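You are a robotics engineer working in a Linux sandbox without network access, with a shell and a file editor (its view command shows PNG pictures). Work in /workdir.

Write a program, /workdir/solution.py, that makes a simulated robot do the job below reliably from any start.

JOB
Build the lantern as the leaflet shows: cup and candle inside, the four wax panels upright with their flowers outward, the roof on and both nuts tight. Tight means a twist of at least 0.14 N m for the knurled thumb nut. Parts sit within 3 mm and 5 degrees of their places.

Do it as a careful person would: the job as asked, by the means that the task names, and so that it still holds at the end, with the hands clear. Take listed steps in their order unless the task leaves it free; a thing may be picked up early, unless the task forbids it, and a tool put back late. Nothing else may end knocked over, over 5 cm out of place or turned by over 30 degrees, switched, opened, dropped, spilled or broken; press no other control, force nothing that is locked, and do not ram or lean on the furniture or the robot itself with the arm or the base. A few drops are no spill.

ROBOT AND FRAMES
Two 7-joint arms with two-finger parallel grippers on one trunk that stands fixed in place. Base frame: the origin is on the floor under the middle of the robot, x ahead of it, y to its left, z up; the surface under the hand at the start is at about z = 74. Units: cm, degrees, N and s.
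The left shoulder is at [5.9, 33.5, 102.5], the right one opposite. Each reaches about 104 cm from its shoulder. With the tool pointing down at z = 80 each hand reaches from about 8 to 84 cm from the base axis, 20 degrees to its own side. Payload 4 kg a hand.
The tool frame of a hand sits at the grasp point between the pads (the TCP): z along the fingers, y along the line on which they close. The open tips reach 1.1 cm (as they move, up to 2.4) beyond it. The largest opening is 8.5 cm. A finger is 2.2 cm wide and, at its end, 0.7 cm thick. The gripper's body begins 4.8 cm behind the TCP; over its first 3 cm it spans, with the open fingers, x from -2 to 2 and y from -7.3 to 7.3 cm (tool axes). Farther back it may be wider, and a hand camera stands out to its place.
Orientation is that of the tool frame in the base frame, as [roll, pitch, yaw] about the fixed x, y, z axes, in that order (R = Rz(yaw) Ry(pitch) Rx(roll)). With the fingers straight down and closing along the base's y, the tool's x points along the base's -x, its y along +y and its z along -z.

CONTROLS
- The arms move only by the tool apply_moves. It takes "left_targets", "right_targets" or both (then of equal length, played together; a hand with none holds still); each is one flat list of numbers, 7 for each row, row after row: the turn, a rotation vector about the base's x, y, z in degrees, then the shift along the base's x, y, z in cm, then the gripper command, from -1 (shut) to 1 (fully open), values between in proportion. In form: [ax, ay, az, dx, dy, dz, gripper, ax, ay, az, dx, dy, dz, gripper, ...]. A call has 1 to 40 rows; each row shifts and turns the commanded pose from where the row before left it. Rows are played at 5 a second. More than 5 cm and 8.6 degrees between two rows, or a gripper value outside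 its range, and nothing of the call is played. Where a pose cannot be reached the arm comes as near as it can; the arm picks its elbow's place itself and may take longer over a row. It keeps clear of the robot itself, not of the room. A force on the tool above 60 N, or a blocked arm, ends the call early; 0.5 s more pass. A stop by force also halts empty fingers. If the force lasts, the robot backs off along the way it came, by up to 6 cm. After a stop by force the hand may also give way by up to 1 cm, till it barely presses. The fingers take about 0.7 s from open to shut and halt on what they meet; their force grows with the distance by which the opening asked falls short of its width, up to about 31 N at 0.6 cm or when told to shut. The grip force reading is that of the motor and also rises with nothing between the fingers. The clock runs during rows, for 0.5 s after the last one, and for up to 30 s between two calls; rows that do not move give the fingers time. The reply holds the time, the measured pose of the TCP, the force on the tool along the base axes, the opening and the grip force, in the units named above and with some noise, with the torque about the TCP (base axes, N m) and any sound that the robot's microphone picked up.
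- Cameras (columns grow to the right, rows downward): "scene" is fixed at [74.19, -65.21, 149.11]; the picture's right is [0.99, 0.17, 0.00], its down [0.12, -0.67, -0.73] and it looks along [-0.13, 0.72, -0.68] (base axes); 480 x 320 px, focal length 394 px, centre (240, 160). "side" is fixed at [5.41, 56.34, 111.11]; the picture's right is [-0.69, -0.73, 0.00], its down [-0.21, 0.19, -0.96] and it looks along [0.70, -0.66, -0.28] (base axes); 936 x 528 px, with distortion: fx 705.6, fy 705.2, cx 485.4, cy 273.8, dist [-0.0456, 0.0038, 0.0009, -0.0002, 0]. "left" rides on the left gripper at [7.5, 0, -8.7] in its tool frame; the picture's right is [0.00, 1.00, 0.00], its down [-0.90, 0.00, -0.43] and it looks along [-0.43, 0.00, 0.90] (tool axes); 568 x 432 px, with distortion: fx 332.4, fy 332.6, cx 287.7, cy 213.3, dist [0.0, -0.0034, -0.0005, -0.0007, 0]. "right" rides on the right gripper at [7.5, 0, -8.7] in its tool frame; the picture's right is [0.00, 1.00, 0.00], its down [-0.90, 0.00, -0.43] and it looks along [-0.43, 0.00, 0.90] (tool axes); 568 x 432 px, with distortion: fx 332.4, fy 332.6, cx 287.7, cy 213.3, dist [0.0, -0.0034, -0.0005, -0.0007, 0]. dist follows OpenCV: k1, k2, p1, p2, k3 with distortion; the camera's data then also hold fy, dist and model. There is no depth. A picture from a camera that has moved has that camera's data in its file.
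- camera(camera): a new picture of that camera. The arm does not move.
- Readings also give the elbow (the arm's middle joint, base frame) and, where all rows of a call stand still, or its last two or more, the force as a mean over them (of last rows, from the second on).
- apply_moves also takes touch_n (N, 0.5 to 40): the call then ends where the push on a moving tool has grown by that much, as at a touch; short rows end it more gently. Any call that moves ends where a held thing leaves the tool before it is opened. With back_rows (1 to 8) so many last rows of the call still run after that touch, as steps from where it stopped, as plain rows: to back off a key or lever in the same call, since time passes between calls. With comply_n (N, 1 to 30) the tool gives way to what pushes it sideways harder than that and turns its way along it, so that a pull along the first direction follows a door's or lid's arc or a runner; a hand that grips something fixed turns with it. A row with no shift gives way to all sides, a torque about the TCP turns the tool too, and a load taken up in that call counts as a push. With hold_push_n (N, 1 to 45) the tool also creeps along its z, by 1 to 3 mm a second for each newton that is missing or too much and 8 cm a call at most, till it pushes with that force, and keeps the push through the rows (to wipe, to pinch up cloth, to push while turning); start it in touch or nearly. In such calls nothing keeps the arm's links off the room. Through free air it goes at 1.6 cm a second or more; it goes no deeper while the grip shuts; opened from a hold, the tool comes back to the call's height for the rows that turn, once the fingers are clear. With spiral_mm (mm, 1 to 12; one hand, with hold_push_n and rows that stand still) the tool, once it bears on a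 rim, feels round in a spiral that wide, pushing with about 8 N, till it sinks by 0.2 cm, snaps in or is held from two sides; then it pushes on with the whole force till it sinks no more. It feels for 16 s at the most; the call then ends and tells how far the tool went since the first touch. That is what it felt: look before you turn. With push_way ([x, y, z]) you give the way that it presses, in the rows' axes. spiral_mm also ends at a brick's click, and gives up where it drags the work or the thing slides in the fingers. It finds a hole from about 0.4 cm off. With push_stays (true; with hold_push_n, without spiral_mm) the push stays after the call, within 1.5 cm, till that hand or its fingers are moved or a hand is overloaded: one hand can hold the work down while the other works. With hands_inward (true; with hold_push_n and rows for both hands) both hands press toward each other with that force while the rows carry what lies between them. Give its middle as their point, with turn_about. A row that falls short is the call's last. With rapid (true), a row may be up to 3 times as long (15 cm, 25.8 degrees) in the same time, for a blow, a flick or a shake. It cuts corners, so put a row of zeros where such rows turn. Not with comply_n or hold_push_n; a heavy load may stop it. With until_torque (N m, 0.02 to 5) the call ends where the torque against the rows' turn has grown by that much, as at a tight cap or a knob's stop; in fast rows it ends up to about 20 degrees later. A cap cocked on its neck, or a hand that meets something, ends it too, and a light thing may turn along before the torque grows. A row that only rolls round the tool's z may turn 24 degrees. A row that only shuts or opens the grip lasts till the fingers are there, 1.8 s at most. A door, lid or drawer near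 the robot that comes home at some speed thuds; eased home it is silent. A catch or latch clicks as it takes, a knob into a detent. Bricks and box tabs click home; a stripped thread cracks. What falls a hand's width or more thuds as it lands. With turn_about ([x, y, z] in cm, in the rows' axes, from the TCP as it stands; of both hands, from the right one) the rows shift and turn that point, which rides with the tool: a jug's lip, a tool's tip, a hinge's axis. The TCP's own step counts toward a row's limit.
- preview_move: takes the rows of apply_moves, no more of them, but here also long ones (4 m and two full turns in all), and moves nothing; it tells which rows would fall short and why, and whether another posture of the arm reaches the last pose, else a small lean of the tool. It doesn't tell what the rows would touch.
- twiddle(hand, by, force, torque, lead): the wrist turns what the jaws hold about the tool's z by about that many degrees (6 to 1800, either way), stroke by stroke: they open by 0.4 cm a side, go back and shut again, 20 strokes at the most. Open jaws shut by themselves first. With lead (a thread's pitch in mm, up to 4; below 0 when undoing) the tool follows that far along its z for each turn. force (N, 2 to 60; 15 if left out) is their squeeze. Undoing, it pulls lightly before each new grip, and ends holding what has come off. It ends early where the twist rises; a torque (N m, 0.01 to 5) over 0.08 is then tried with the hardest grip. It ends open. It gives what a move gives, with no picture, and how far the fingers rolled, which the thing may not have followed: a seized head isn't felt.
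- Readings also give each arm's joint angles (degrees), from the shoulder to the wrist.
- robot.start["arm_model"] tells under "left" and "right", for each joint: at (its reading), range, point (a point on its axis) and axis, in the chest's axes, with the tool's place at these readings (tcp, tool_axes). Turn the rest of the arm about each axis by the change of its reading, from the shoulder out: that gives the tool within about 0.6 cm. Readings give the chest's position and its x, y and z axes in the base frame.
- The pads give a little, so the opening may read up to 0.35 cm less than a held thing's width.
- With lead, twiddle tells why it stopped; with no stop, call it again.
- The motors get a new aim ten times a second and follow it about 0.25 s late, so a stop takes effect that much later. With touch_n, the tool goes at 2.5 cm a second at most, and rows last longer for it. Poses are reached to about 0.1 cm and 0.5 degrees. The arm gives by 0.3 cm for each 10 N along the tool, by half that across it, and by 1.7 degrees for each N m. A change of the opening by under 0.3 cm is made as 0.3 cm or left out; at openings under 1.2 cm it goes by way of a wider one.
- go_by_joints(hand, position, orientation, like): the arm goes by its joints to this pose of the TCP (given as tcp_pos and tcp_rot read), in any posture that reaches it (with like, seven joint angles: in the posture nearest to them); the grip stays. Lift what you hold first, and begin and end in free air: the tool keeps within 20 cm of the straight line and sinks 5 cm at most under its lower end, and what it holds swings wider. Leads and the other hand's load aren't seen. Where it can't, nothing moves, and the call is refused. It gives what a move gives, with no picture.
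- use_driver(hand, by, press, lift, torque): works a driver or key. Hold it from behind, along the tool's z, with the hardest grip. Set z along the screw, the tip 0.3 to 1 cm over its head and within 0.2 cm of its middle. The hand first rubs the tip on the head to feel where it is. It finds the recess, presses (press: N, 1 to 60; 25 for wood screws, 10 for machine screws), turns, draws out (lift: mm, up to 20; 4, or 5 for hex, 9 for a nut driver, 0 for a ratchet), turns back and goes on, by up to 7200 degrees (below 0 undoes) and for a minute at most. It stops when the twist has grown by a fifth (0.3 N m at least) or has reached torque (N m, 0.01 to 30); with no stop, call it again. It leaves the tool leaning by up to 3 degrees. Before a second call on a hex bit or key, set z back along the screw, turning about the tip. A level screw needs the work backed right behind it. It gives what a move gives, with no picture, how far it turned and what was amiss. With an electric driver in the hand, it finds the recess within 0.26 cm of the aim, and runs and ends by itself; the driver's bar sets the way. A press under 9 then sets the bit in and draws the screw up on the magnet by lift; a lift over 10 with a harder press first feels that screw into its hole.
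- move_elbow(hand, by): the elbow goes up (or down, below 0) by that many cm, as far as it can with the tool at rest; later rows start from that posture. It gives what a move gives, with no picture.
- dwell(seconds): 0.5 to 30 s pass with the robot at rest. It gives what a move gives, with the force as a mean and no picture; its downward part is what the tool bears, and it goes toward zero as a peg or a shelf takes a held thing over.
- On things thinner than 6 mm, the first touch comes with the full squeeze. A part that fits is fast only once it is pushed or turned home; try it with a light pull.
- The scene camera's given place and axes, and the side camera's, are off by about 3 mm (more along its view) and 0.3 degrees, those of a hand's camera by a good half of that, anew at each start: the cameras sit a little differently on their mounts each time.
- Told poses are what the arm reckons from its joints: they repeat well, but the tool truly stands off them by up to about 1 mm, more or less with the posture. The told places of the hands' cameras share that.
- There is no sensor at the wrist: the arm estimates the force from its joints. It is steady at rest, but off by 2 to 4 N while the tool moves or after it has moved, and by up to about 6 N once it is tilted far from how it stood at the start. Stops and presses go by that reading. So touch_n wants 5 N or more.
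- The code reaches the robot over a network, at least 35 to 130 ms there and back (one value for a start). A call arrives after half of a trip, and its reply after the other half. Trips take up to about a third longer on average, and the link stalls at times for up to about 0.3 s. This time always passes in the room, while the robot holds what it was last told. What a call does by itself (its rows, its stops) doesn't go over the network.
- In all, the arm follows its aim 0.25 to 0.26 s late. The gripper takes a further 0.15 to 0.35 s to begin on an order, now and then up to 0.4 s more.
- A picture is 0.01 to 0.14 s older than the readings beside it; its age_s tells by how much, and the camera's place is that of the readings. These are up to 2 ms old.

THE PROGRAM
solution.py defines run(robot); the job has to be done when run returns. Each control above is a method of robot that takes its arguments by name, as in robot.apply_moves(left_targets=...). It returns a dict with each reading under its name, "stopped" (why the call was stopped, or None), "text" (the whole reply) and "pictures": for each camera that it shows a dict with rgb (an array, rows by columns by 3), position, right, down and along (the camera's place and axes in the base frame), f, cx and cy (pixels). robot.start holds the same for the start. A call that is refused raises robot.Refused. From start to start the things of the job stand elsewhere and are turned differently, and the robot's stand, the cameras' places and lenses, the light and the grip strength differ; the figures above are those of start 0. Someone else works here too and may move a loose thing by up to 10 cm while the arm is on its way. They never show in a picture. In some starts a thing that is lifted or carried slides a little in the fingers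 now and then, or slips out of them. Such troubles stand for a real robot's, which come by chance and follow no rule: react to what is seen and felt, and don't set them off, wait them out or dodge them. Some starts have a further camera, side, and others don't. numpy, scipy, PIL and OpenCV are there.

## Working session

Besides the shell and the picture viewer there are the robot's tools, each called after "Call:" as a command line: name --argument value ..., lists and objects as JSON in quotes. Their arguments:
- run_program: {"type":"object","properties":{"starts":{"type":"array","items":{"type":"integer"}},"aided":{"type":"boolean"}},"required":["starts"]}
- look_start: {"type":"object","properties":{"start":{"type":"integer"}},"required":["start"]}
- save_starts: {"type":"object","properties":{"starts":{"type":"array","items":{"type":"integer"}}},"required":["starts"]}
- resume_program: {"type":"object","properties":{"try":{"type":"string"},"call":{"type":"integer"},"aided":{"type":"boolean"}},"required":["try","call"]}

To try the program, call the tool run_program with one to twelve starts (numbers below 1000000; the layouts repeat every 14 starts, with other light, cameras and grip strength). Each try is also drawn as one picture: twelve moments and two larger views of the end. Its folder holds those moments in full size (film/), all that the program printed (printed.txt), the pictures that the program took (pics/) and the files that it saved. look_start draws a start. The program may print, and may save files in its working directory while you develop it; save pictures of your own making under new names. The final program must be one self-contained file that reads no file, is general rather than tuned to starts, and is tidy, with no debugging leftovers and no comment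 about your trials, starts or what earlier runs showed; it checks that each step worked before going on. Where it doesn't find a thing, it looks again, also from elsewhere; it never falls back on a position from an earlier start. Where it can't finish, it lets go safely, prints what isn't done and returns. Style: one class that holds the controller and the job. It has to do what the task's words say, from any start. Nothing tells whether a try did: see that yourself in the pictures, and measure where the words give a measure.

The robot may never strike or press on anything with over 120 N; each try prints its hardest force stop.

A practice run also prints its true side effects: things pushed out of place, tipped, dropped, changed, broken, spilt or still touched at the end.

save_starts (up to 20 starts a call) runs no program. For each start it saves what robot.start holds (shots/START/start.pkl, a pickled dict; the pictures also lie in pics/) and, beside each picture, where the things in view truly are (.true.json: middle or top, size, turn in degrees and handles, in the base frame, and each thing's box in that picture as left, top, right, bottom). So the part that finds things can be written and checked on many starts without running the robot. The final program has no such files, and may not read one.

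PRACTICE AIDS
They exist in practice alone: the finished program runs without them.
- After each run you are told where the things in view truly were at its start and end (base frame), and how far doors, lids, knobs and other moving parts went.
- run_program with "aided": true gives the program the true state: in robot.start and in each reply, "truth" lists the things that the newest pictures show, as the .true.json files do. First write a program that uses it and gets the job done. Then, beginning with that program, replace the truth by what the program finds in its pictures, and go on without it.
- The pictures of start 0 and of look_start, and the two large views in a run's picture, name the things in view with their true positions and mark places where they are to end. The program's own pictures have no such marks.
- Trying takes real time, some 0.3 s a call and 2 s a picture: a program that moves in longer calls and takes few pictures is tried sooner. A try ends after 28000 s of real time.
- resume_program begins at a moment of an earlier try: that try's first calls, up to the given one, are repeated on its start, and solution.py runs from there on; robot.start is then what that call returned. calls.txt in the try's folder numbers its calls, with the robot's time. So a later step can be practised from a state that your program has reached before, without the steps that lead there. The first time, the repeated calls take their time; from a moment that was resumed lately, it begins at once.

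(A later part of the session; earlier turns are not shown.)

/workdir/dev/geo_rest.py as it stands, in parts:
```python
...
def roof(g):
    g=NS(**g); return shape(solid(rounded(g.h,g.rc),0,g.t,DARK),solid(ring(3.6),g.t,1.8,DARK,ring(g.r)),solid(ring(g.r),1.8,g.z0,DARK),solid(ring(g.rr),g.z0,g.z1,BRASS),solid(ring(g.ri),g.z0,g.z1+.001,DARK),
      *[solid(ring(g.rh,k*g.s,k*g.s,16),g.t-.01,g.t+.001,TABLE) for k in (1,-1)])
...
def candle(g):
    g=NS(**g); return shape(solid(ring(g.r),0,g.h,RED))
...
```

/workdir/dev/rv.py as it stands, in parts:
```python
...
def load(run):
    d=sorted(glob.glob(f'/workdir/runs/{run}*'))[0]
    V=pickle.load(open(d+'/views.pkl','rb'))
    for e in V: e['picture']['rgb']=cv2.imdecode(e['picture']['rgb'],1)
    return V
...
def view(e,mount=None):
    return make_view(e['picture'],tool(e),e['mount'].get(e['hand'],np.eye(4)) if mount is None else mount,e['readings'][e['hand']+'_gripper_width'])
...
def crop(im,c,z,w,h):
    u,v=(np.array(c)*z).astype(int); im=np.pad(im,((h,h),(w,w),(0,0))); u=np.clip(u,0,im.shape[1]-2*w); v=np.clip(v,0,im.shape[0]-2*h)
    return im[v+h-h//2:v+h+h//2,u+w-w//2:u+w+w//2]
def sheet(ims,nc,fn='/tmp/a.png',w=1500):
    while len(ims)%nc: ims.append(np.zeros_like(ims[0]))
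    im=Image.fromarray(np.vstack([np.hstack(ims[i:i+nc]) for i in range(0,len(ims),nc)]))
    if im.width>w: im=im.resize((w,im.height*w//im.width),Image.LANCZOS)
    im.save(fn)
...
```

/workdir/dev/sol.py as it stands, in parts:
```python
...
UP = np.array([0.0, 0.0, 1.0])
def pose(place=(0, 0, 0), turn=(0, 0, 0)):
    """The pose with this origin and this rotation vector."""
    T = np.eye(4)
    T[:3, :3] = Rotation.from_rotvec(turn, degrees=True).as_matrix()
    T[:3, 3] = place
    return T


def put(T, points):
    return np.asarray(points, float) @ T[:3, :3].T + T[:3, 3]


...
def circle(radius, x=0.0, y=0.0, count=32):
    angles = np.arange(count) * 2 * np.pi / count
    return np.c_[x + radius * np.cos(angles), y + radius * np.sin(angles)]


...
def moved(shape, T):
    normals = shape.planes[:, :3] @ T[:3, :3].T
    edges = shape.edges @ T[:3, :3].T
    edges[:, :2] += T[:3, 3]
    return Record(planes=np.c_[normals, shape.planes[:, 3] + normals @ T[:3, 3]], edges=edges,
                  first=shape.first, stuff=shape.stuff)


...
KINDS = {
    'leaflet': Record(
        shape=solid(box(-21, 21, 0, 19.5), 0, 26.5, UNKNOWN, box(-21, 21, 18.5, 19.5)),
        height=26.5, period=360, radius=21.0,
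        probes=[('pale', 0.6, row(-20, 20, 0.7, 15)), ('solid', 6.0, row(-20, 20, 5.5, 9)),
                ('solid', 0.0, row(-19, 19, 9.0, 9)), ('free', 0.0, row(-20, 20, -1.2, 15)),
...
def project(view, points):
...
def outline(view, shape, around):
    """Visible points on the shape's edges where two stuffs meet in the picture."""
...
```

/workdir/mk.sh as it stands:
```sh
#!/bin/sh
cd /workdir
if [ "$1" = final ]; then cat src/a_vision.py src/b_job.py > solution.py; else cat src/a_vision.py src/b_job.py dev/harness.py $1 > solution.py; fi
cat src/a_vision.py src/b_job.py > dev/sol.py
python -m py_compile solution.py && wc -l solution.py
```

```bash
cd /workdir && cat > dev/lt.sh <<'E'
#!/bin/sh
# lt.sh RUN : log with only nut/candle truth, without posture fits
sed -e 's/\(VIEW [0-9]*\) .*\(candle[^ ]* [^ ]* [^ ]*\) .*roof[^ ]* [^ ]* [^ ]*/\1 \2/' -e 's/\(VIEW [0-9]*\) .*roof[^ ]* [^ ]* [^ ]*/\1/' -e 's/block\[.*//' -e 's/  */ /g' -e 's/, /,/g' -e 's/ apply / /' /workdir/runs/$1*/log.txt | grep -v "fit \(frame\|block\|roof\|cup\)\|flowers\|^ fit *$"
E
chmod +x dev/lt.sh; dev/lt.sh 017_start5 | sed -n '/> stand_up fake/,$p' | awk '/> survey/{s=1} /> stand_up|> put_back/{s=0} !s' | cut -c1-190 | head -75
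```

```text
 > stand_up fake
 > shift fake fn [55] <[1.03 0. 0.85] y0.0 t90.0>
 < shift False
 > shift fake fn [0]
 > pick left fake <[36.57 -2.33 76.84] y-10.0 t0.0>
 #26 l n17 t68.0 p[36.63,-2.34,81.05] r[-179.8,-0.1,-10.2] F[0.1,0.5,1.0] w8.52 g0.0 J3,7 -14.4,-50.9 
 #27 l n1 t69.6 p[36.63,-2.33,81.07] r[-179.9,-0.1,-10.2] F[-0.1,0.5,1.1] w3.64 g0.1 J3,7 -14.4,-50.9 
 #28 VIEW 10 candle[81.3,-10.0,76.7]y125 nut[57.7,-21.9,74.8]y84 nut[36.5,-2.3,74.8]y171 
 fit fake sup 0.88 n 56 d [-0.09 0.05 0. ] r [-0. -0. -0.15] -> <[36.48 -2.28 74. ] y-10.2 t0.0>
 #29 l n2 t70.7 p[36.44,-2.29,79.57] r[-179.8,-0.1,-10.2] F[0.2,0.2,0.4] w3.64 g0.1 J3,7 -13.7,-51.4 
 #30 VIEW 11 candle[81.3,-10.0,76.7]y125 nut[57.7,-21.9,74.8]y84 nut[36.5,-2.3,74.8]y171 
 fit fake sup 0.87 n 58 d [-0.02 -0.01 0. ] r [-0. -0. -0.09] -> <[36.46 -2.29 74. ] y-10.2 t0.0>
 #31 l n4 t72.2 p[36.48,-2.33,77.63] r[179.9,0.3,-10.2] F[0.0,-1.0,1.1] w3.64 g0.1 J3,7 -13.3,-51.4 
 #32 l n1 t73.0 p[36.49,-2.26,77.23] r[179.9,0.3,-10.1] F[0.1,0.2,0.6] w3.64 g0.1 J3,7 -13.2,-51.5 
 #33 l n1 t73.8 p[36.46,-2.26,76.91] r[179.9,0.3,-10.1] F[0.2,0.7,0.8] w3.64 g0.0 J3,7 -13.0,-51.5 
 #34 l n1 t75.0 p[36.46,-2.24,76.9] r[179.9,0.3,-10.1] F[0.0,0.9,0.8] w2.08 g32.1 J3,7 -13.0,-51.5 
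 > set_down left <[62. 29. 74.] y35.0 t0.0> 9.30
 #35 l n18 t76.4 p[38.13,-0.17,86.18] r[179.7,0.1,-7.1] F[-1.2,0.9,1.7] w0.0 g25.8 J3,7 -16.2,-48.8 stopped in row 5 (left hand): the held thing left the tool; the commanded pose is now the 
 ! set_down: the fake slipped out of the fingers
 ! shift: the fake slipped out of the fingers
 ! stand_up: the fake slipped out of the fingers
 > stand_up fake
 > shift fake fn [55] <[1.03 0. 0.85] y0.0 t90.0>
 > pick left fake <[ 56.18 -21.67 76.39] y-10.0 t55.0>
 #59 r n24 t134.7 p[46.82,-33.45,104.06] r[-179.7,0.1,0.0] F[0.4,-0.7,1.2] w8.52 g0.1 J3,7 -23.8,-5.6 
 #60 go_by r n0 t136.6 p[46.85,-33.48,104.01] r[179.9,-0.1,0.0] F[-0.6,-1.1,-0.1] w8.52 g0.1 J3,7 -0.2,0.7 
 #61 l n23 t141.7 p[52.67,-21.03,78.83] r[179.2,-55.0,-9.0] F[0.4,2.1,-1.6] w8.52 g0.0 J3,7 19.9,-138.2 
 #62 l n1 t143.3 p[52.69,-21.02,78.86] r[179.1,-54.9,-9.0] F[0.4,2.0,-1.6] w3.72 g0.1 J3,7 19.8,-138.1 
 #63 VIEW 22 candle[81.3,-10.0,76.7]y125 nut[57.7,-21.9,74.8]y84 nut[36.7,-2.3,75.1]y163t90 
 fit fake sup 0.95 n 56 d [-0.06 0.02 0. ] r [ 0. 0. -0.02] -> <[ 57.67 -21.92 74. ] y-10.0 t0.0>
 #64 l n2 t144.4 p[53.89,-21.21,77.9] r[-179.7,-55.1,-10.4] F[0.1,2.4,-3.1] w3.72 g0.0 J3,7 20.1,-137.7 
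 #65 VIEW 23 candle[81.3,-10.0,76.7]y125 nut[57.7,-21.9,74.8]y84 nut[36.7,-2.3,75.1]y163t90 
 fit fake sup 0.93 n 56 d [0.01 0.03 0. ] r [ 0. 0. -0.] -> <[ 57.68 -21.89 74. ] y-10.0 t0.0>
 #66 l n4 t145.9 p[55.53,-21.49,76.94] r[-179.7,-55.2,-10.4] F[-0.9,1.8,-2.4] w3.72 g0.1 J3,7 20.1,-136.8 
 #67 l n1 t146.7 p[55.73,-21.55,76.62] r[-179.7,-55.2,-10.4] F[-1.2,1.8,-1.6] w3.72 g0.1 J3,7 20.1,-136.9 
 #68 l n1 t147.5 p[56.17,-21.63,76.41] r[-179.7,-55.2,-10.5] F[-0.4,2.2,-1.7] w3.72 g0.0 J3,7 20.1,-136.5 
 #69 l n1 t148.7 p[56.16,-21.63,76.4] r[-179.7,-55.2,-10.5] F[-0.5,2.3,-1.6] w2.08 g31.4 J3,7 20.1,-136.5 
 > set_down left <[ 54.85 -24.84 75.03] y80.0 t90.0> 11.50
 #70 l n30 t151.5 p[55.93,-21.76,88.08] r[-179.9,-36.2,8.6] F[-1.1,2.2,-0.6] w2.08 g32.2 J3,7 -3.8,-87.3 L<[ 56.6 -21.65 85.31] y8.7 t19.0>
 TEXT left hand out of reach,approached as far as the arm can: row 11 (row 11: the arm would meet the other arm; short by 0.1 cm and 6.0 degrees)
 #71 l n31 t152.3 p[55.95,-21.77,88.15] r[-179.9,-36.3,8.6] F[-1.1,2.1,-0.5] w2.08 g31.3 J3,7 -3.8,-87.3 L<[ 56.63 -21.66 85.38] y8.7 t18.9>
 TEXT left hand out of reach,approached as far as the arm can: row 1 (row 1: the arm would meet the other arm; short by 0.4 cm and 4.0 degrees)
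 ! set_down: something is in the way of the fake
 ! shift: something is in the way of the fake
 ! stand_up: something is in the way of the fake
 > put_back left
 > set_down left <[ 57.68 -21.89 74. ] y-10.0 t0.0> 12.00
 #72 l n8 t156.9 p[56.18,-21.67,88.34] r[179.7,-55.2,-9.6] F[-1.1,2.6,-1.7] w2.08 g31.3 J3,7 58.2,-54.6 L<[ 57.7 -21.94 85.94] y-9.8 t0.2>
 #73 l n29 t163.3 p[56.22,-21.66,76.4] r[-179.7,-55.2,-10.1] F[-1.4,3.5,1.5] w2.08 g32.1 J3,7 56.8,-60.4 L<[ 57.74 -21.92 74. ] y-9.9 t0.2>
 > let_go left fake
 #74 l n1 t164.5 p[56.13,-21.68,76.22] r[-179.7,-55.2,-10.1] F[-0.1,3.5,0.4] w3.67 g0.0 J3,7 56.9,-60.6 
 #75 l n6 t166.3 p[52.72,-21.04,78.65] r[-179.7,-55.2,-10.2] F[-0.7,0.4,-1.6] w3.67 g0.1 J3,7 57.9,-60.4 
 > stand_up fake
 > shift fake fn [55] <[1.03 0. 0.85] y0.0 t90.0>
 > pick left fake <[ 56.27 -21.68 76.39] y-10.0 t55.0>
 #100 r n24 t228.9 p[46.83,-33.42,104.02] r[-179.8,0.0,0.1] F[-0.2,-1.2,0.4] w8.52 g0.0 J3,7 -13.2,-2.5 
 #101 go_by r n0 t230.3 p[46.82,-33.51,104.01] r[-179.8,0.0,0.2] F[0.3,0.0,0.7] w8.52 g0.1 J3,7 0.0,1.3 
 #102 l n23 t235.5 p[52.84,-21.01,78.82] r[179.9,-55.0,-9.8] F[-0.2,2.8,-1.4] w8.52 g0.0 J3,7 33.9,-131.9 
 #103 l n1 t237.1 p[52.84,-21.0,78.84] r[179.9,-55.0,-9.8] F[-0.2,2.8,-1.4] w3.67 g0.0 J3,7 33.9,-131.9 
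 #104 VIEW 34 candle[81.3,-10.0,76.7]y125 nut[57.8,-22.0,74.8]y85 nut[36.7,-2.3,75.1]y163t90 
 fit fake sup 0.91 n 56 d [-0.07 0.04 0. ] r [ 0. 0. -0.12] -> <[ 57.75 -21.91 74. ] y-10.1 t0.0>
 #105 l n2 t238.2 p[54.09,-21.26,78.0] r[180.0,-55.0,-10.2] F[0.3,1.2,-0.9] w3.67 g0.1 J3,7 34.3,-132.0 
 #106 VIEW 35 candle[81.3,-10.0,76.7]y125 nut[57.8,-22.0,74.8]y85 nut[36.7,-2.3,75.1]y163t90 
 fit fake sup 0.94 n 56 d [ 0.04 -0.02 0. ] r [ 0. 0. -0.01] -> <[ 57.79 -21.93 74. ] y-10.1 t0.0>
 #107 l n4 t239.7 p[55.54,-21.57,76.81] r[-179.9,-55.0,-10.2] F[-0.1,1.3,-0.9] w3.67 g0.1 J3,7 33.6,-131.0 
 #108 l n1 t240.5 p[55.87,-21.57,76.61] r[-179.9,-55.0,-10.3] F[-0.3,0.7,-0.6] w3.67 g0.1 J3,7 33.7,-130.9 
 #109 l n1 t241.3 p[56.26,-21.71,76.41] r[-179.9,-55.0,-10.2] F[-0.3,1.6,-1.1] w3.67 g0.0 J3,7 33.3,-130.4 
 #110 l n1 t242.6 p[56.27,-21.69,76.42] r[-179.9,-55.0,-10.2] F[-0.3,1.8,-1.1] w2.08 g31.7 J3,7 33.3,-130.4 
 > set_down left <[ 54.85 -24.84 75.03] y80.0 t90.0> 11.50
 #111 l n30 t245.4 p[56.04,-21.85,88.07] r[180.0,-36.3,8.6] F[-1.2,2.6,-0.8] w2.08 g31.4 J3,7 3.7,-84.5 L<[ 56.71 -21.75 85.29] y8.6 t18.7>
 TEXT left hand out of reach,approached as far as the arm can: row 11 (row 11: the arm would meet the other arm; short by 0.1 cm and 6.0 degrees)
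 #112 l n31 t246.4 p[56.04,-21.84,88.01] r[179.9,-35.9,8.6] F[-1.5,2.7,-0.7] w2.08 g32.0 J3,7 3.4,-84.0 L<[ 56.69 -21.75 85.22] y8.5 t19.1>
 TEXT left hand out of reach,approached as far as the arm can: row 1 (row 1: the arm would meet the other arm; short by 0.4 cm and 3.0 degrees)
 ! set_down: something is in the way of the fake
 ! shift: something is in the way of the fake
```

```bash
cd /workdir && dev/lt.sh 017_start7 | sed -n '/> stand_up fake/,$p' | awk '/> survey/{s=1; print} /> stand_up|> put_back/{s=0} !s || /find_dropped/' | cut -c1-170 | grep -v "n1 t\|n2 t" | head -70
```

```text
 > stand_up fake
 > shift fake fn [55] <[1.03 0. 0.85] y0.0 t90.0>
 > pick right fake <[68.02 -4.16 76.39] y-10.0 t55.0>
 #56 r n34 t132.8 p[64.51,-3.54,78.78] r[179.9,-55.2,-9.8] F[-3.4,1.0,1.5] w8.51 g0.1 J3,7 22.1,19.9 
 #58 VIEW 18 candle[56.1,6.5,76.7]y137 nut[92.3,4.7,74.8]y-58 nut[69.5,-4.5,74.8]y137 
 fit fake sup 0.88 n 56 d [-0.12 -0.01 0. ] r [-0. 0. -0.07] -> <[69.45 -4.45 74. ] y-10.1 t0.0>
 #60 VIEW 19 candle[56.1,6.5,76.7]y137 nut[92.3,4.7,74.8]y-58 nut[69.5,-4.5,74.8]y137 
 fit fake sup 0.88 n 56 d [ 0.01 -0.03 0. ] r [0. 0. 0.02] -> <[69.46 -4.48 74. ] y-10.0 t0.0>
 #61 r n4 t136.9 p[67.23,-4.05,76.88] r[180.0,-54.7,-10.3] F[-4.0,1.4,1.2] w3.65 g0.1 J3,7 22.4,20.8 
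 > set_down right <[70.15 -3.16 75.03] y-100.0 t90.0> 11.50
 #65 r n30 t146.4 p[69.72,-5.58,88.18] r[-179.5,35.1,-100.0] F[-1.0,0.2,1.1] w2.08 g26.3 J3,7 -62.2,51.5 L<[70.16 -3.25 86.58] y-36.2 t89.8>
 #66 r n28 t152.5 p[69.81,-5.59,76.67] r[179.6,35.5,-99.9] F[-3.2,-0.8,7.7] w2.08 g25.9 J3,7 -58.9,55.4 L<[70.2 -3.24 75.09] y138.7 t89.8>
 > let_go right fake
 #68 r n6 t155.8 p[69.37,-8.01,79.69] r[179.6,35.3,-99.9] F[0.5,1.1,-0.5] w3.71 g0.0 J3,7 -60.6,55.3 
 < shift True
 > survey
 > find_dropped 4 recs nut 1
 < find_dropped True
 > find_dropped 4 recs nut 2
 < find_dropped True
 > find_dropped 10 recs nut 1
 < find_dropped True
 > find_dropped 10 recs nut 2
 < find_dropped True
 > stand_up fake
 > shift fake fn [55] <[0.85 0. 1.03] y0.0 t90.0>
 < shift False
 > shift fake fn [0]
 > pick right fake <[70.9 -3.7 76.74] y80.5 t0.0>
 #126 r n13 t310.3 p[70.85,-3.73,81.45] r[-179.9,0.0,80.8] F[-0.7,-0.2,1.5] w8.51 g0.1 J3,7 -1.5,56.3 
 #128 VIEW 42 candle[56.1,6.5,76.7]y137 nut[92.3,4.7,74.8]y-58 nut[70.8,-4.2,75.0]y-10t90 
 fit fake sup 0.85 n 62 d [0.01 0.05 0. ] r [-0. 0. -0.38] -> <[70.83 -4.14 74. ] y-99.8 t0.0>
 #130 VIEW 43 candle[56.1,6.5,76.7]y137 nut[92.3,4.7,74.8]y-58 nut[70.8,-4.2,75.0]y-10t90 
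 fit fake sup 0.87 n 67 d [ 0. -0.02 0. ] r [-0. 0. 0.78] -> <[70.83 -4.16 74. ] y-99.1 t0.0>
 #131 r n5 t314.4 p[70.83,-3.65,77.49] r[-179.7,0.1,81.0] F[0.5,-0.1,2.5] w3.65 g0.1 J3,7 -1.6,56.4 
 > set_down right <[ 75. -23. 74.] y-54.5 t0.0> 1.50
 #135 r n9 t319.7 p[74.65,-22.58,78.19] r[179.8,0.2,125.5] F[-1.0,-0.5,1.3] w2.0 g26.0 J3,7 -9.5,113.5 L<[ 74.95 -22.98 75.45] y-54.5 t0.3>
 #136 r n8 t321.9 p[74.71,-22.62,76.74] r[179.8,0.2,125.5] F[-0.8,-0.1,5.5] w2.0 g25.6 J3,7 -9.5,113.4 L<[ 75.01 -23.02 74. ] y-54.5 t0.3>
 > let_go right fake
 #138 r n6 t324.8 p[74.76,-22.59,81.21] r[-179.7,0.1,125.5] F[0.4,-0.2,1.3] w3.71 g0.2 J3,7 -9.7,113.8 
 < shift True
 > shift fake fn [55] <[0.85 0. 1.03] y0.0 t90.0>
 > pick right fake <[ 74. -21.61 76.29] y-54.5 t55.0>
 #139 r n38 t333.7 p[71.69,-18.4,78.92] r[179.4,-55.2,-53.7] F[-3.0,0.7,0.2] w3.71 g0.1 J3,7 83.1,-71.0 
 #140 VIEW 44 candle[56.1,6.5,76.7]y137 nut[92.3,4.7,74.8]y-58 nut[75.0,-23.0,75.0]y35t90 
 fit fake sup 0.87 n 63 d [-0.01 0.02 0. ] r [-0. -0. 0.14] -> <[ 74.99 -22.98 74. ] y-54.3 t0.0>
 #142 VIEW 45 candle[56.1,6.5,76.7]y137 nut[92.3,4.7,74.8]y-58 nut[75.0,-23.0,75.0]y35t90 
 fit fake sup 0.90 n 65 d [0.02 0.01 0. ] r [-0. -0. -0.13] -> <[ 75.01 -22.97 74. ] y-54.4 t0.0>
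 #143 r n5 t336.3 p[73.67,-21.02,76.69] r[179.6,-54.6,-54.3] F[-2.5,2.7,2.5] w3.71 g0.0 J3,7 81.8,-71.0 
 > set_down right <[ 75.17 -21.98 74.85] y-99.5 t90.0> 11.50
 #147 r n24 t344.3 p[74.84,-24.32,88.08] r[-179.6,35.1,-99.4] F[0.5,0.5,1.4] w2.03 g24.7 J3,7 47.3,-69.4 L<[ 75.23 -22.06 86.32] y-40.9 t89.8>
 #148 r n28 t350.5 p[74.84,-24.2,76.63] r[-179.9,35.5,-99.5] F[-1.0,-0.6,5.6] w2.03 g25.4 J3,7 45.6,-61.8 L<[ 75.23 -21.93 74.89] y58.4 t89.8>
 > let_go right fake
 #150 r n6 t353.6 p[74.38,-26.96,80.33] r[-179.9,35.5,-99.5] F[-0.2,0.2,1.5] w3.65 g0.1 J3,7 46.0,-61.9 
 < shift True
 > survey
 > find_dropped 4 recs nut 1
 < find_dropped True
 > find_dropped 4 recs nut 2
 < find_dropped True
 > find_dropped 10 recs nut 1
 < find_dropped True
 > find_dropped 10 recs nut 2
 < find_dropped True
 > stand_up frame
 > stand_up leaflet
 > stand_up block
 > stand_up roof
 > stand_up cup
 > stand_up candle
```

```bash
cd /workdir && dev/lt.sh 017_start7 | sed -n '/#150 /,$p' | grep "VIEW\|fit\|dropped" | sed -n '1,48p' | cut -c1-140; dev/lt.sh 017_start7 | grep "^ [<>!] \(shift\|stand_up fake\)" | tail -16; echo; dev/lt.sh 017_start2 | grep "^ [<>!] \(shift\|stand_up fake\|set_down\|pick\)" | head -50
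```

```text
 #154 VIEW 46 candle[56.1,6.5,76.7]y137 nut[92.3,4.7,74.8]y-58 nut[75.1,-22.9,74.8]y-25t180 
 #156 VIEW 47 candle[56.1,6.5,76.7]y137 nut[92.3,4.7,74.8]y-58 nut[75.1,-22.9,74.8]y-25t180 leaflet[94.0,29.1,87.3]y-49 
 #160 VIEW 48 candle[56.1,6.5,76.7]y137 nut[92.3,4.7,74.8]y-58 nut[75.1,-22.9,74.8]y-25t180 
 #162 VIEW 49 candle[56.1,6.5,76.7]y137 nut[92.3,4.7,74.8]y-58 nut[75.1,-22.9,74.8]y-25t180 
 fit candle sup 0.81 n 124 d [0.12 0.13 0. ] r [ 0. 0. -0.] -> <[56.12 6.53 74. ] y-0.0 t0.0>
 > find_dropped 4 recs nut 1
 #165 VIEW 50 candle[56.1,6.5,76.7]y137 nut[92.3,4.7,74.8]y-58 nut[75.1,-22.9,74.8]y-25t180 
 #167 VIEW 51 candle[56.1,6.5,76.7]y137 nut[92.3,4.7,74.8]y-58 nut[75.1,-22.9,74.8]y-25t180 
 #169 VIEW 52 candle[56.1,6.5,76.7]y137 nut[92.3,4.7,74.8]y-58 nut[75.1,-22.9,74.8]y-25t180 
 fit nut sup 0.95 n 99 d [ 0.06 -0.09 -0. ] r [0. 0. 1.83] -> <[92.26 4.71 74. ] y1.8 t0.0>
 fit toppled nut sup 0.84 n 102 d [ 0.15 -0.07 -0. ] r [0. 0. 2.44] -> <[92.35 4.73 74. ] y2.4 t0.0>
 fit toppled nut sup 0.78 n 100 d [ 0.12 -0.02 -0. ] r [-0. 0. -5.01] -> <[92.32 4.78 74. ] y25.0 t0.0>
 fit toppled nut sup 0.61 n 95 d [ 0.1 0.03 -0. ] r [ 0. -0. 5.77] -> <[92.3 4.83 74. ] y65.8 t0.0>
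 fit toppled nut sup 0.69 n 98 d [-0.06 0.03 -0. ] r [ 0. -0. 19.62] -> <[92.14 4.83 74. ] y109.6 t0.0>
 fit toppled nut sup 0.74 n 97 d [-0.08 0.06 0. ] r [ 0. 0. -0.82] -> <[92.12 4.86 74. ] y119.2 t0.0>
 fit toppled nut sup 0.82 n 111 d [-0.11 0.02 -0. ] r [ 0. -0. 3.07] -> <[92.09 4.82 74. ] y153.1 t0.0>
 fit toppled nut sup 0.83 n 106 d [-0.13 -0.09 -0. ] r [-0. 0. -4.97] -> <[92.07 4.71 74. ] y175.0 t0.0>
 fit toppled nut sup 0.73 n 99 d [-0.1 -0.11 0. ] r [-0. 0. -2.06] -> <[92.1 4.69 74. ] y-152.1 t0.0>
 fit toppled nut sup 0.61 n 91 d [ 0. -0.19 -0. ] r [-0. 0. 12.81] -> <[92.2 4.61 74. ] y-107.2 t0.0>
 fit toppled nut sup 0.78 n 101 d [ 0.06 -0.16 0. ] r [ 0. 0. 17.5] -> <[92.26 4.64 74. ] y-72.5 t0.0>
 fit toppled nut sup 0.82 n 99 d [ 0.09 -0.17 -0. ] r [0. 0. 4.98] -> <[92.29 4.63 74. ] y-55.0 t0.0>
 fit toppled nut sup 0.87 n 105 d [ 0.13 -0.16 -0. ] r [ 0. 0. -7.84] -> <[92.33 4.64 74. ] y-37.8 t0.0>
 fit upturned nut sup 0.82 n 123 d [ 0.3 -0.17 0. ] r [-0. 0. -0.13] -> <[92.5 4.63 74. ] y-0.1 t0.0>
 < find_dropped True
 > find_dropped 4 recs nut 2
 #173 VIEW 53 candle[56.1,6.5,76.7]y137 nut[92.3,4.7,74.8]y-58 nut[75.1,-22.9,74.8]y-25t180 
 #175 VIEW 54 candle[56.1,6.5,76.7]y137 nut[92.3,4.7,74.8]y-58 nut[75.1,-22.9,74.8]y-25t180 
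 #177 VIEW 55 candle[56.1,6.5,76.7]y137 nut[92.3,4.7,74.8]y-58 nut[75.1,-22.9,74.8]y-25t180 
 fit nut sup 0.70 n 159 d [ 0.08 -0.36 -0. ] r [-0. -0. -3.66] -> <[ 75.08 -22.96 74. ] y-3.7 t0.0>
 fit toppled nut sup 0.56 n 155 d [ 0.12 -0.32 -0. ] r [-0. 0. 6.38] -> <[ 75.12 -22.92 74. ] y6.4 t0.0>
 fit toppled nut sup 0.56 n 157 d [ 0.12 -0.31 -0. ] r [-0. 0. 3.94] -> <[ 75.12 -22.91 74. ] y33.9 t0.0>
 fit toppled nut sup 0.56 n 160 d [ 0.11 -0.25 -0. ] r [-0. -0. 7.07] -> <[ 75.11 -22.85 74. ] y67.1 t0.0>
 fit toppled nut sup 0.58 n 158 d [ 0.09 -0.27 -0. ] r [ 0. -0. -2.82] -> <[ 75.09 -22.87 74. ] y87.2 t0.0>
 fit toppled nut sup 0.57 n 156 d [ 0.05 -0.27 -0. ] r [-0. -0. -0.6] -> <[ 75.05 -22.87 74. ] y119.4 t0.0>
 fit toppled nut sup 0.56 n 156 d [ 0.01 -0.3 -0. ] r [-0. -0. -5.73] -> <[ 75.01 -22.9 74. ] y144.3 t0.0>
 fit toppled nut sup 0.57 n 160 d [-0. -0.33 -0. ] r [ 0. 0. -5.93] -> <[ 75. -22.93 74. ] y174.1 t0.0>
 fit toppled nut sup 0.56 n 159 d [ 0.03 -0.37 0. ] r [-0. 0. -7.44] -> <[ 75.03 -22.97 74. ] y-157.4 t0.0>
 fit toppled nut sup 0.56 n 158 d [ 0.06 -0.4 -0. ] r [ 0. -0. 1.69] -> <[ 75.06 -23. 74. ] y-118.3 t0.0>
 fit toppled nut sup 0.58 n 156 d [ 0.07 -0.39 -0. ] r [ 0. -0. -4.88] -> <[ 75.07 -22.99 74. ] y-94.9 t0.0>
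 fit toppled nut sup 0.54 n 163 d [ 0.11 -0.43 -0. ] r [-0. -0. -0.07] -> <[ 75.11 -23.03 74. ] y-60.1 t0.0>
 fit toppled nut sup 0.53 n 160 d [ 0.13 -0.38 -0. ] r [0. 0. 7.06] -> <[ 75.13 -22.98 74. ] y-22.9 t0.0>
 fit upturned nut sup 0.55 n 148 d [ 0.06 -0.35 0. ] r [0. 0. 1.21] -> <[ 75.06 -22.95 74. ] y1.2 t0.0>
 < find_dropped True
 #181 VIEW 56 candle[56.1,6.5,76.7]y137 nut[92.3,4.7,74.8]y-58 nut[75.1,-22.9,74.8]y-25t180 
 #183 VIEW 57 candle[56.1,6.5,76.7]y137 nut[92.3,4.7,74.8]y-58 nut[75.1,-22.9,74.8]y-25t180 
 #185 VIEW 58 candle[56.1,6.5,76.7]y137 nut[92.3,4.7,74.8]y-58 nut[75.1,-22.9,74.8]y-25t180 
 #188 VIEW 59 candle[56.1,6.5,76.7]y137 nut[92.3,4.7,74.8]y-58 nut[75.1,-22.9,74.8]y-25t180 
 #190 VIEW 60 candle[56.1,6.5,76.7]y137 nut[92.3,4.7,74.8]y-58 nut[75.1,-22.9,74.8]y-25t180 
 < shift True
 > stand_up fake
 > shift fake fn [55] <[1.8 0. 2.1] y0.0 t90.0>
 < shift False
 > shift fake fn [0]
 < shift False
 > stand_up fake
 > shift fake fn [55] <[1.8 0. 2.1] y0.0 t90.0>
 < shift False
 > shift fake fn [0]
 < shift False
 > stand_up fake
 > shift fake fn [55] <[1.8 0. 2.1] y0.0 t90.0>
 < shift False
 > shift fake fn [0]
 < shift False

 > stand_up fake
 > shift fake fn [55] <[1.03 0. 0.85] y0.0 t90.0>
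 < shift False
 > shift fake fn [0]
 > pick left fake <[59.54 27.05 76.84] y-10.0 t0.0>
 > set_down left <[61. 33. 74.] y35.0 t0.0> 1.50
 < shift True
 > shift fake fn [55] <[1.03 0. 0.85] y0.0 t90.0>
 < shift False
 > stand_up fake
 > shift fake fn [55] <[1.03 0. 0.85] y0.0 t90.0>
 < shift False
 > shift fake fn [0]
 > pick left fake <[60.98 33.07 76.84] y-10.0 t0.0>
 > set_down left <[61. 33. 74.] y35.0 t0.0> 1.50
 < shift True
 > shift fake fn [55] <[1.03 0. 0.85] y0.0 t90.0>
 < shift False
 > stand_up fake
 > shift fake fn [55] <[1.03 0. 0.85] y0.0 t90.0>
 < shift False
 > shift fake fn [0]
 > pick left fake <[60.96 33.05 76.84] y-10.0 t0.0>
 > set_down left <[61. 33. 74.] y35.0 t0.0> 1.50
 < shift True
 > shift fake fn [55] <[1.03 0. 0.85] y0.0 t90.0>
 < shift False
 > stand_up fake
 > shift fake fn [55] <[1.8 0. 2.1] y0.0 t90.0>
 < shift False
 > shift fake fn [0]
 > pick right fake <[ 54.04 -15.08 77.47] y-10.0 t0.0>
 > set_down right <[ 63. -15. 74.] y35.0 t0.0> 1.50
 < shift True
 > shift fake fn [55] <[1.8 0. 2.1] y0.0 t90.0>
 < shift False
 > stand_up fake
 > shift fake fn [55] <[1.8 0. 2.1] y0.0 t90.0>
 < shift False
 > shift fake fn [0]
 > pick right fake <[ 63.06 -15. 77.47] y-10.0 t0.0>
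 ! pick: the fake is no longer where it was
 ! shift: the fake is no longer where it was
 > stand_up fake
 > shift fake fn [55] <[1.8 0. 2.1] y0.0 t90.0>
 < shift False
 > shift fake fn [0]
 > pick right fake <[59.03 -8.94 77.47] y-10.0 t0.0>
 > set_down right <[ 63. -14. 74.] y35.0 t0.0> 1.50
 < shift True
```

```bash
cd /workdir && ./mk.sh >/dev/null && cd dev && cat > t_n.py <<'E'
from rv import *
ims=[]
def add(V,idx,kind,T):
    for i in idx:
        v=view(V[i]); p=project(v,put(T,[0,0,1.]))
        im=cv2.resize(np.clip(v.rgb,0,255).astype(np.uint8),None,fx=6,fy=6,interpolation=cv2.INTER_CUBIC)
        l=outline(v,moved(KINDS[kind].shape,T),[])
        for q in l.pixels: cv2.circle(im,tuple(np.round(((q+.5)*6-.5)*16).astype(int)),20,(255,0,0),-1,cv2.LINE_AA,4)
        ims.append(crop(im,p,6,250,250).copy())
V=load('017_start7')
add(V,(53,54,55),'upturned nut',pose((75.07,-22.95,74)))
add(V,(44,45),'toppled nut',pose((75.0,-22.98,74),125.5*UP))
add(V,(19,),'nut',pose((69.46,-4.48,74)))
V=load('016_start2')
add(V,(18,19,20),'nut',pose((65.17,5.29,74)))
add(V,(21,22,23),'toppled nut',pose((61.63,28.45,74),125.5*UP))
sheet(ims,6)
E
python t_n.py
```

```text
(no output)
```

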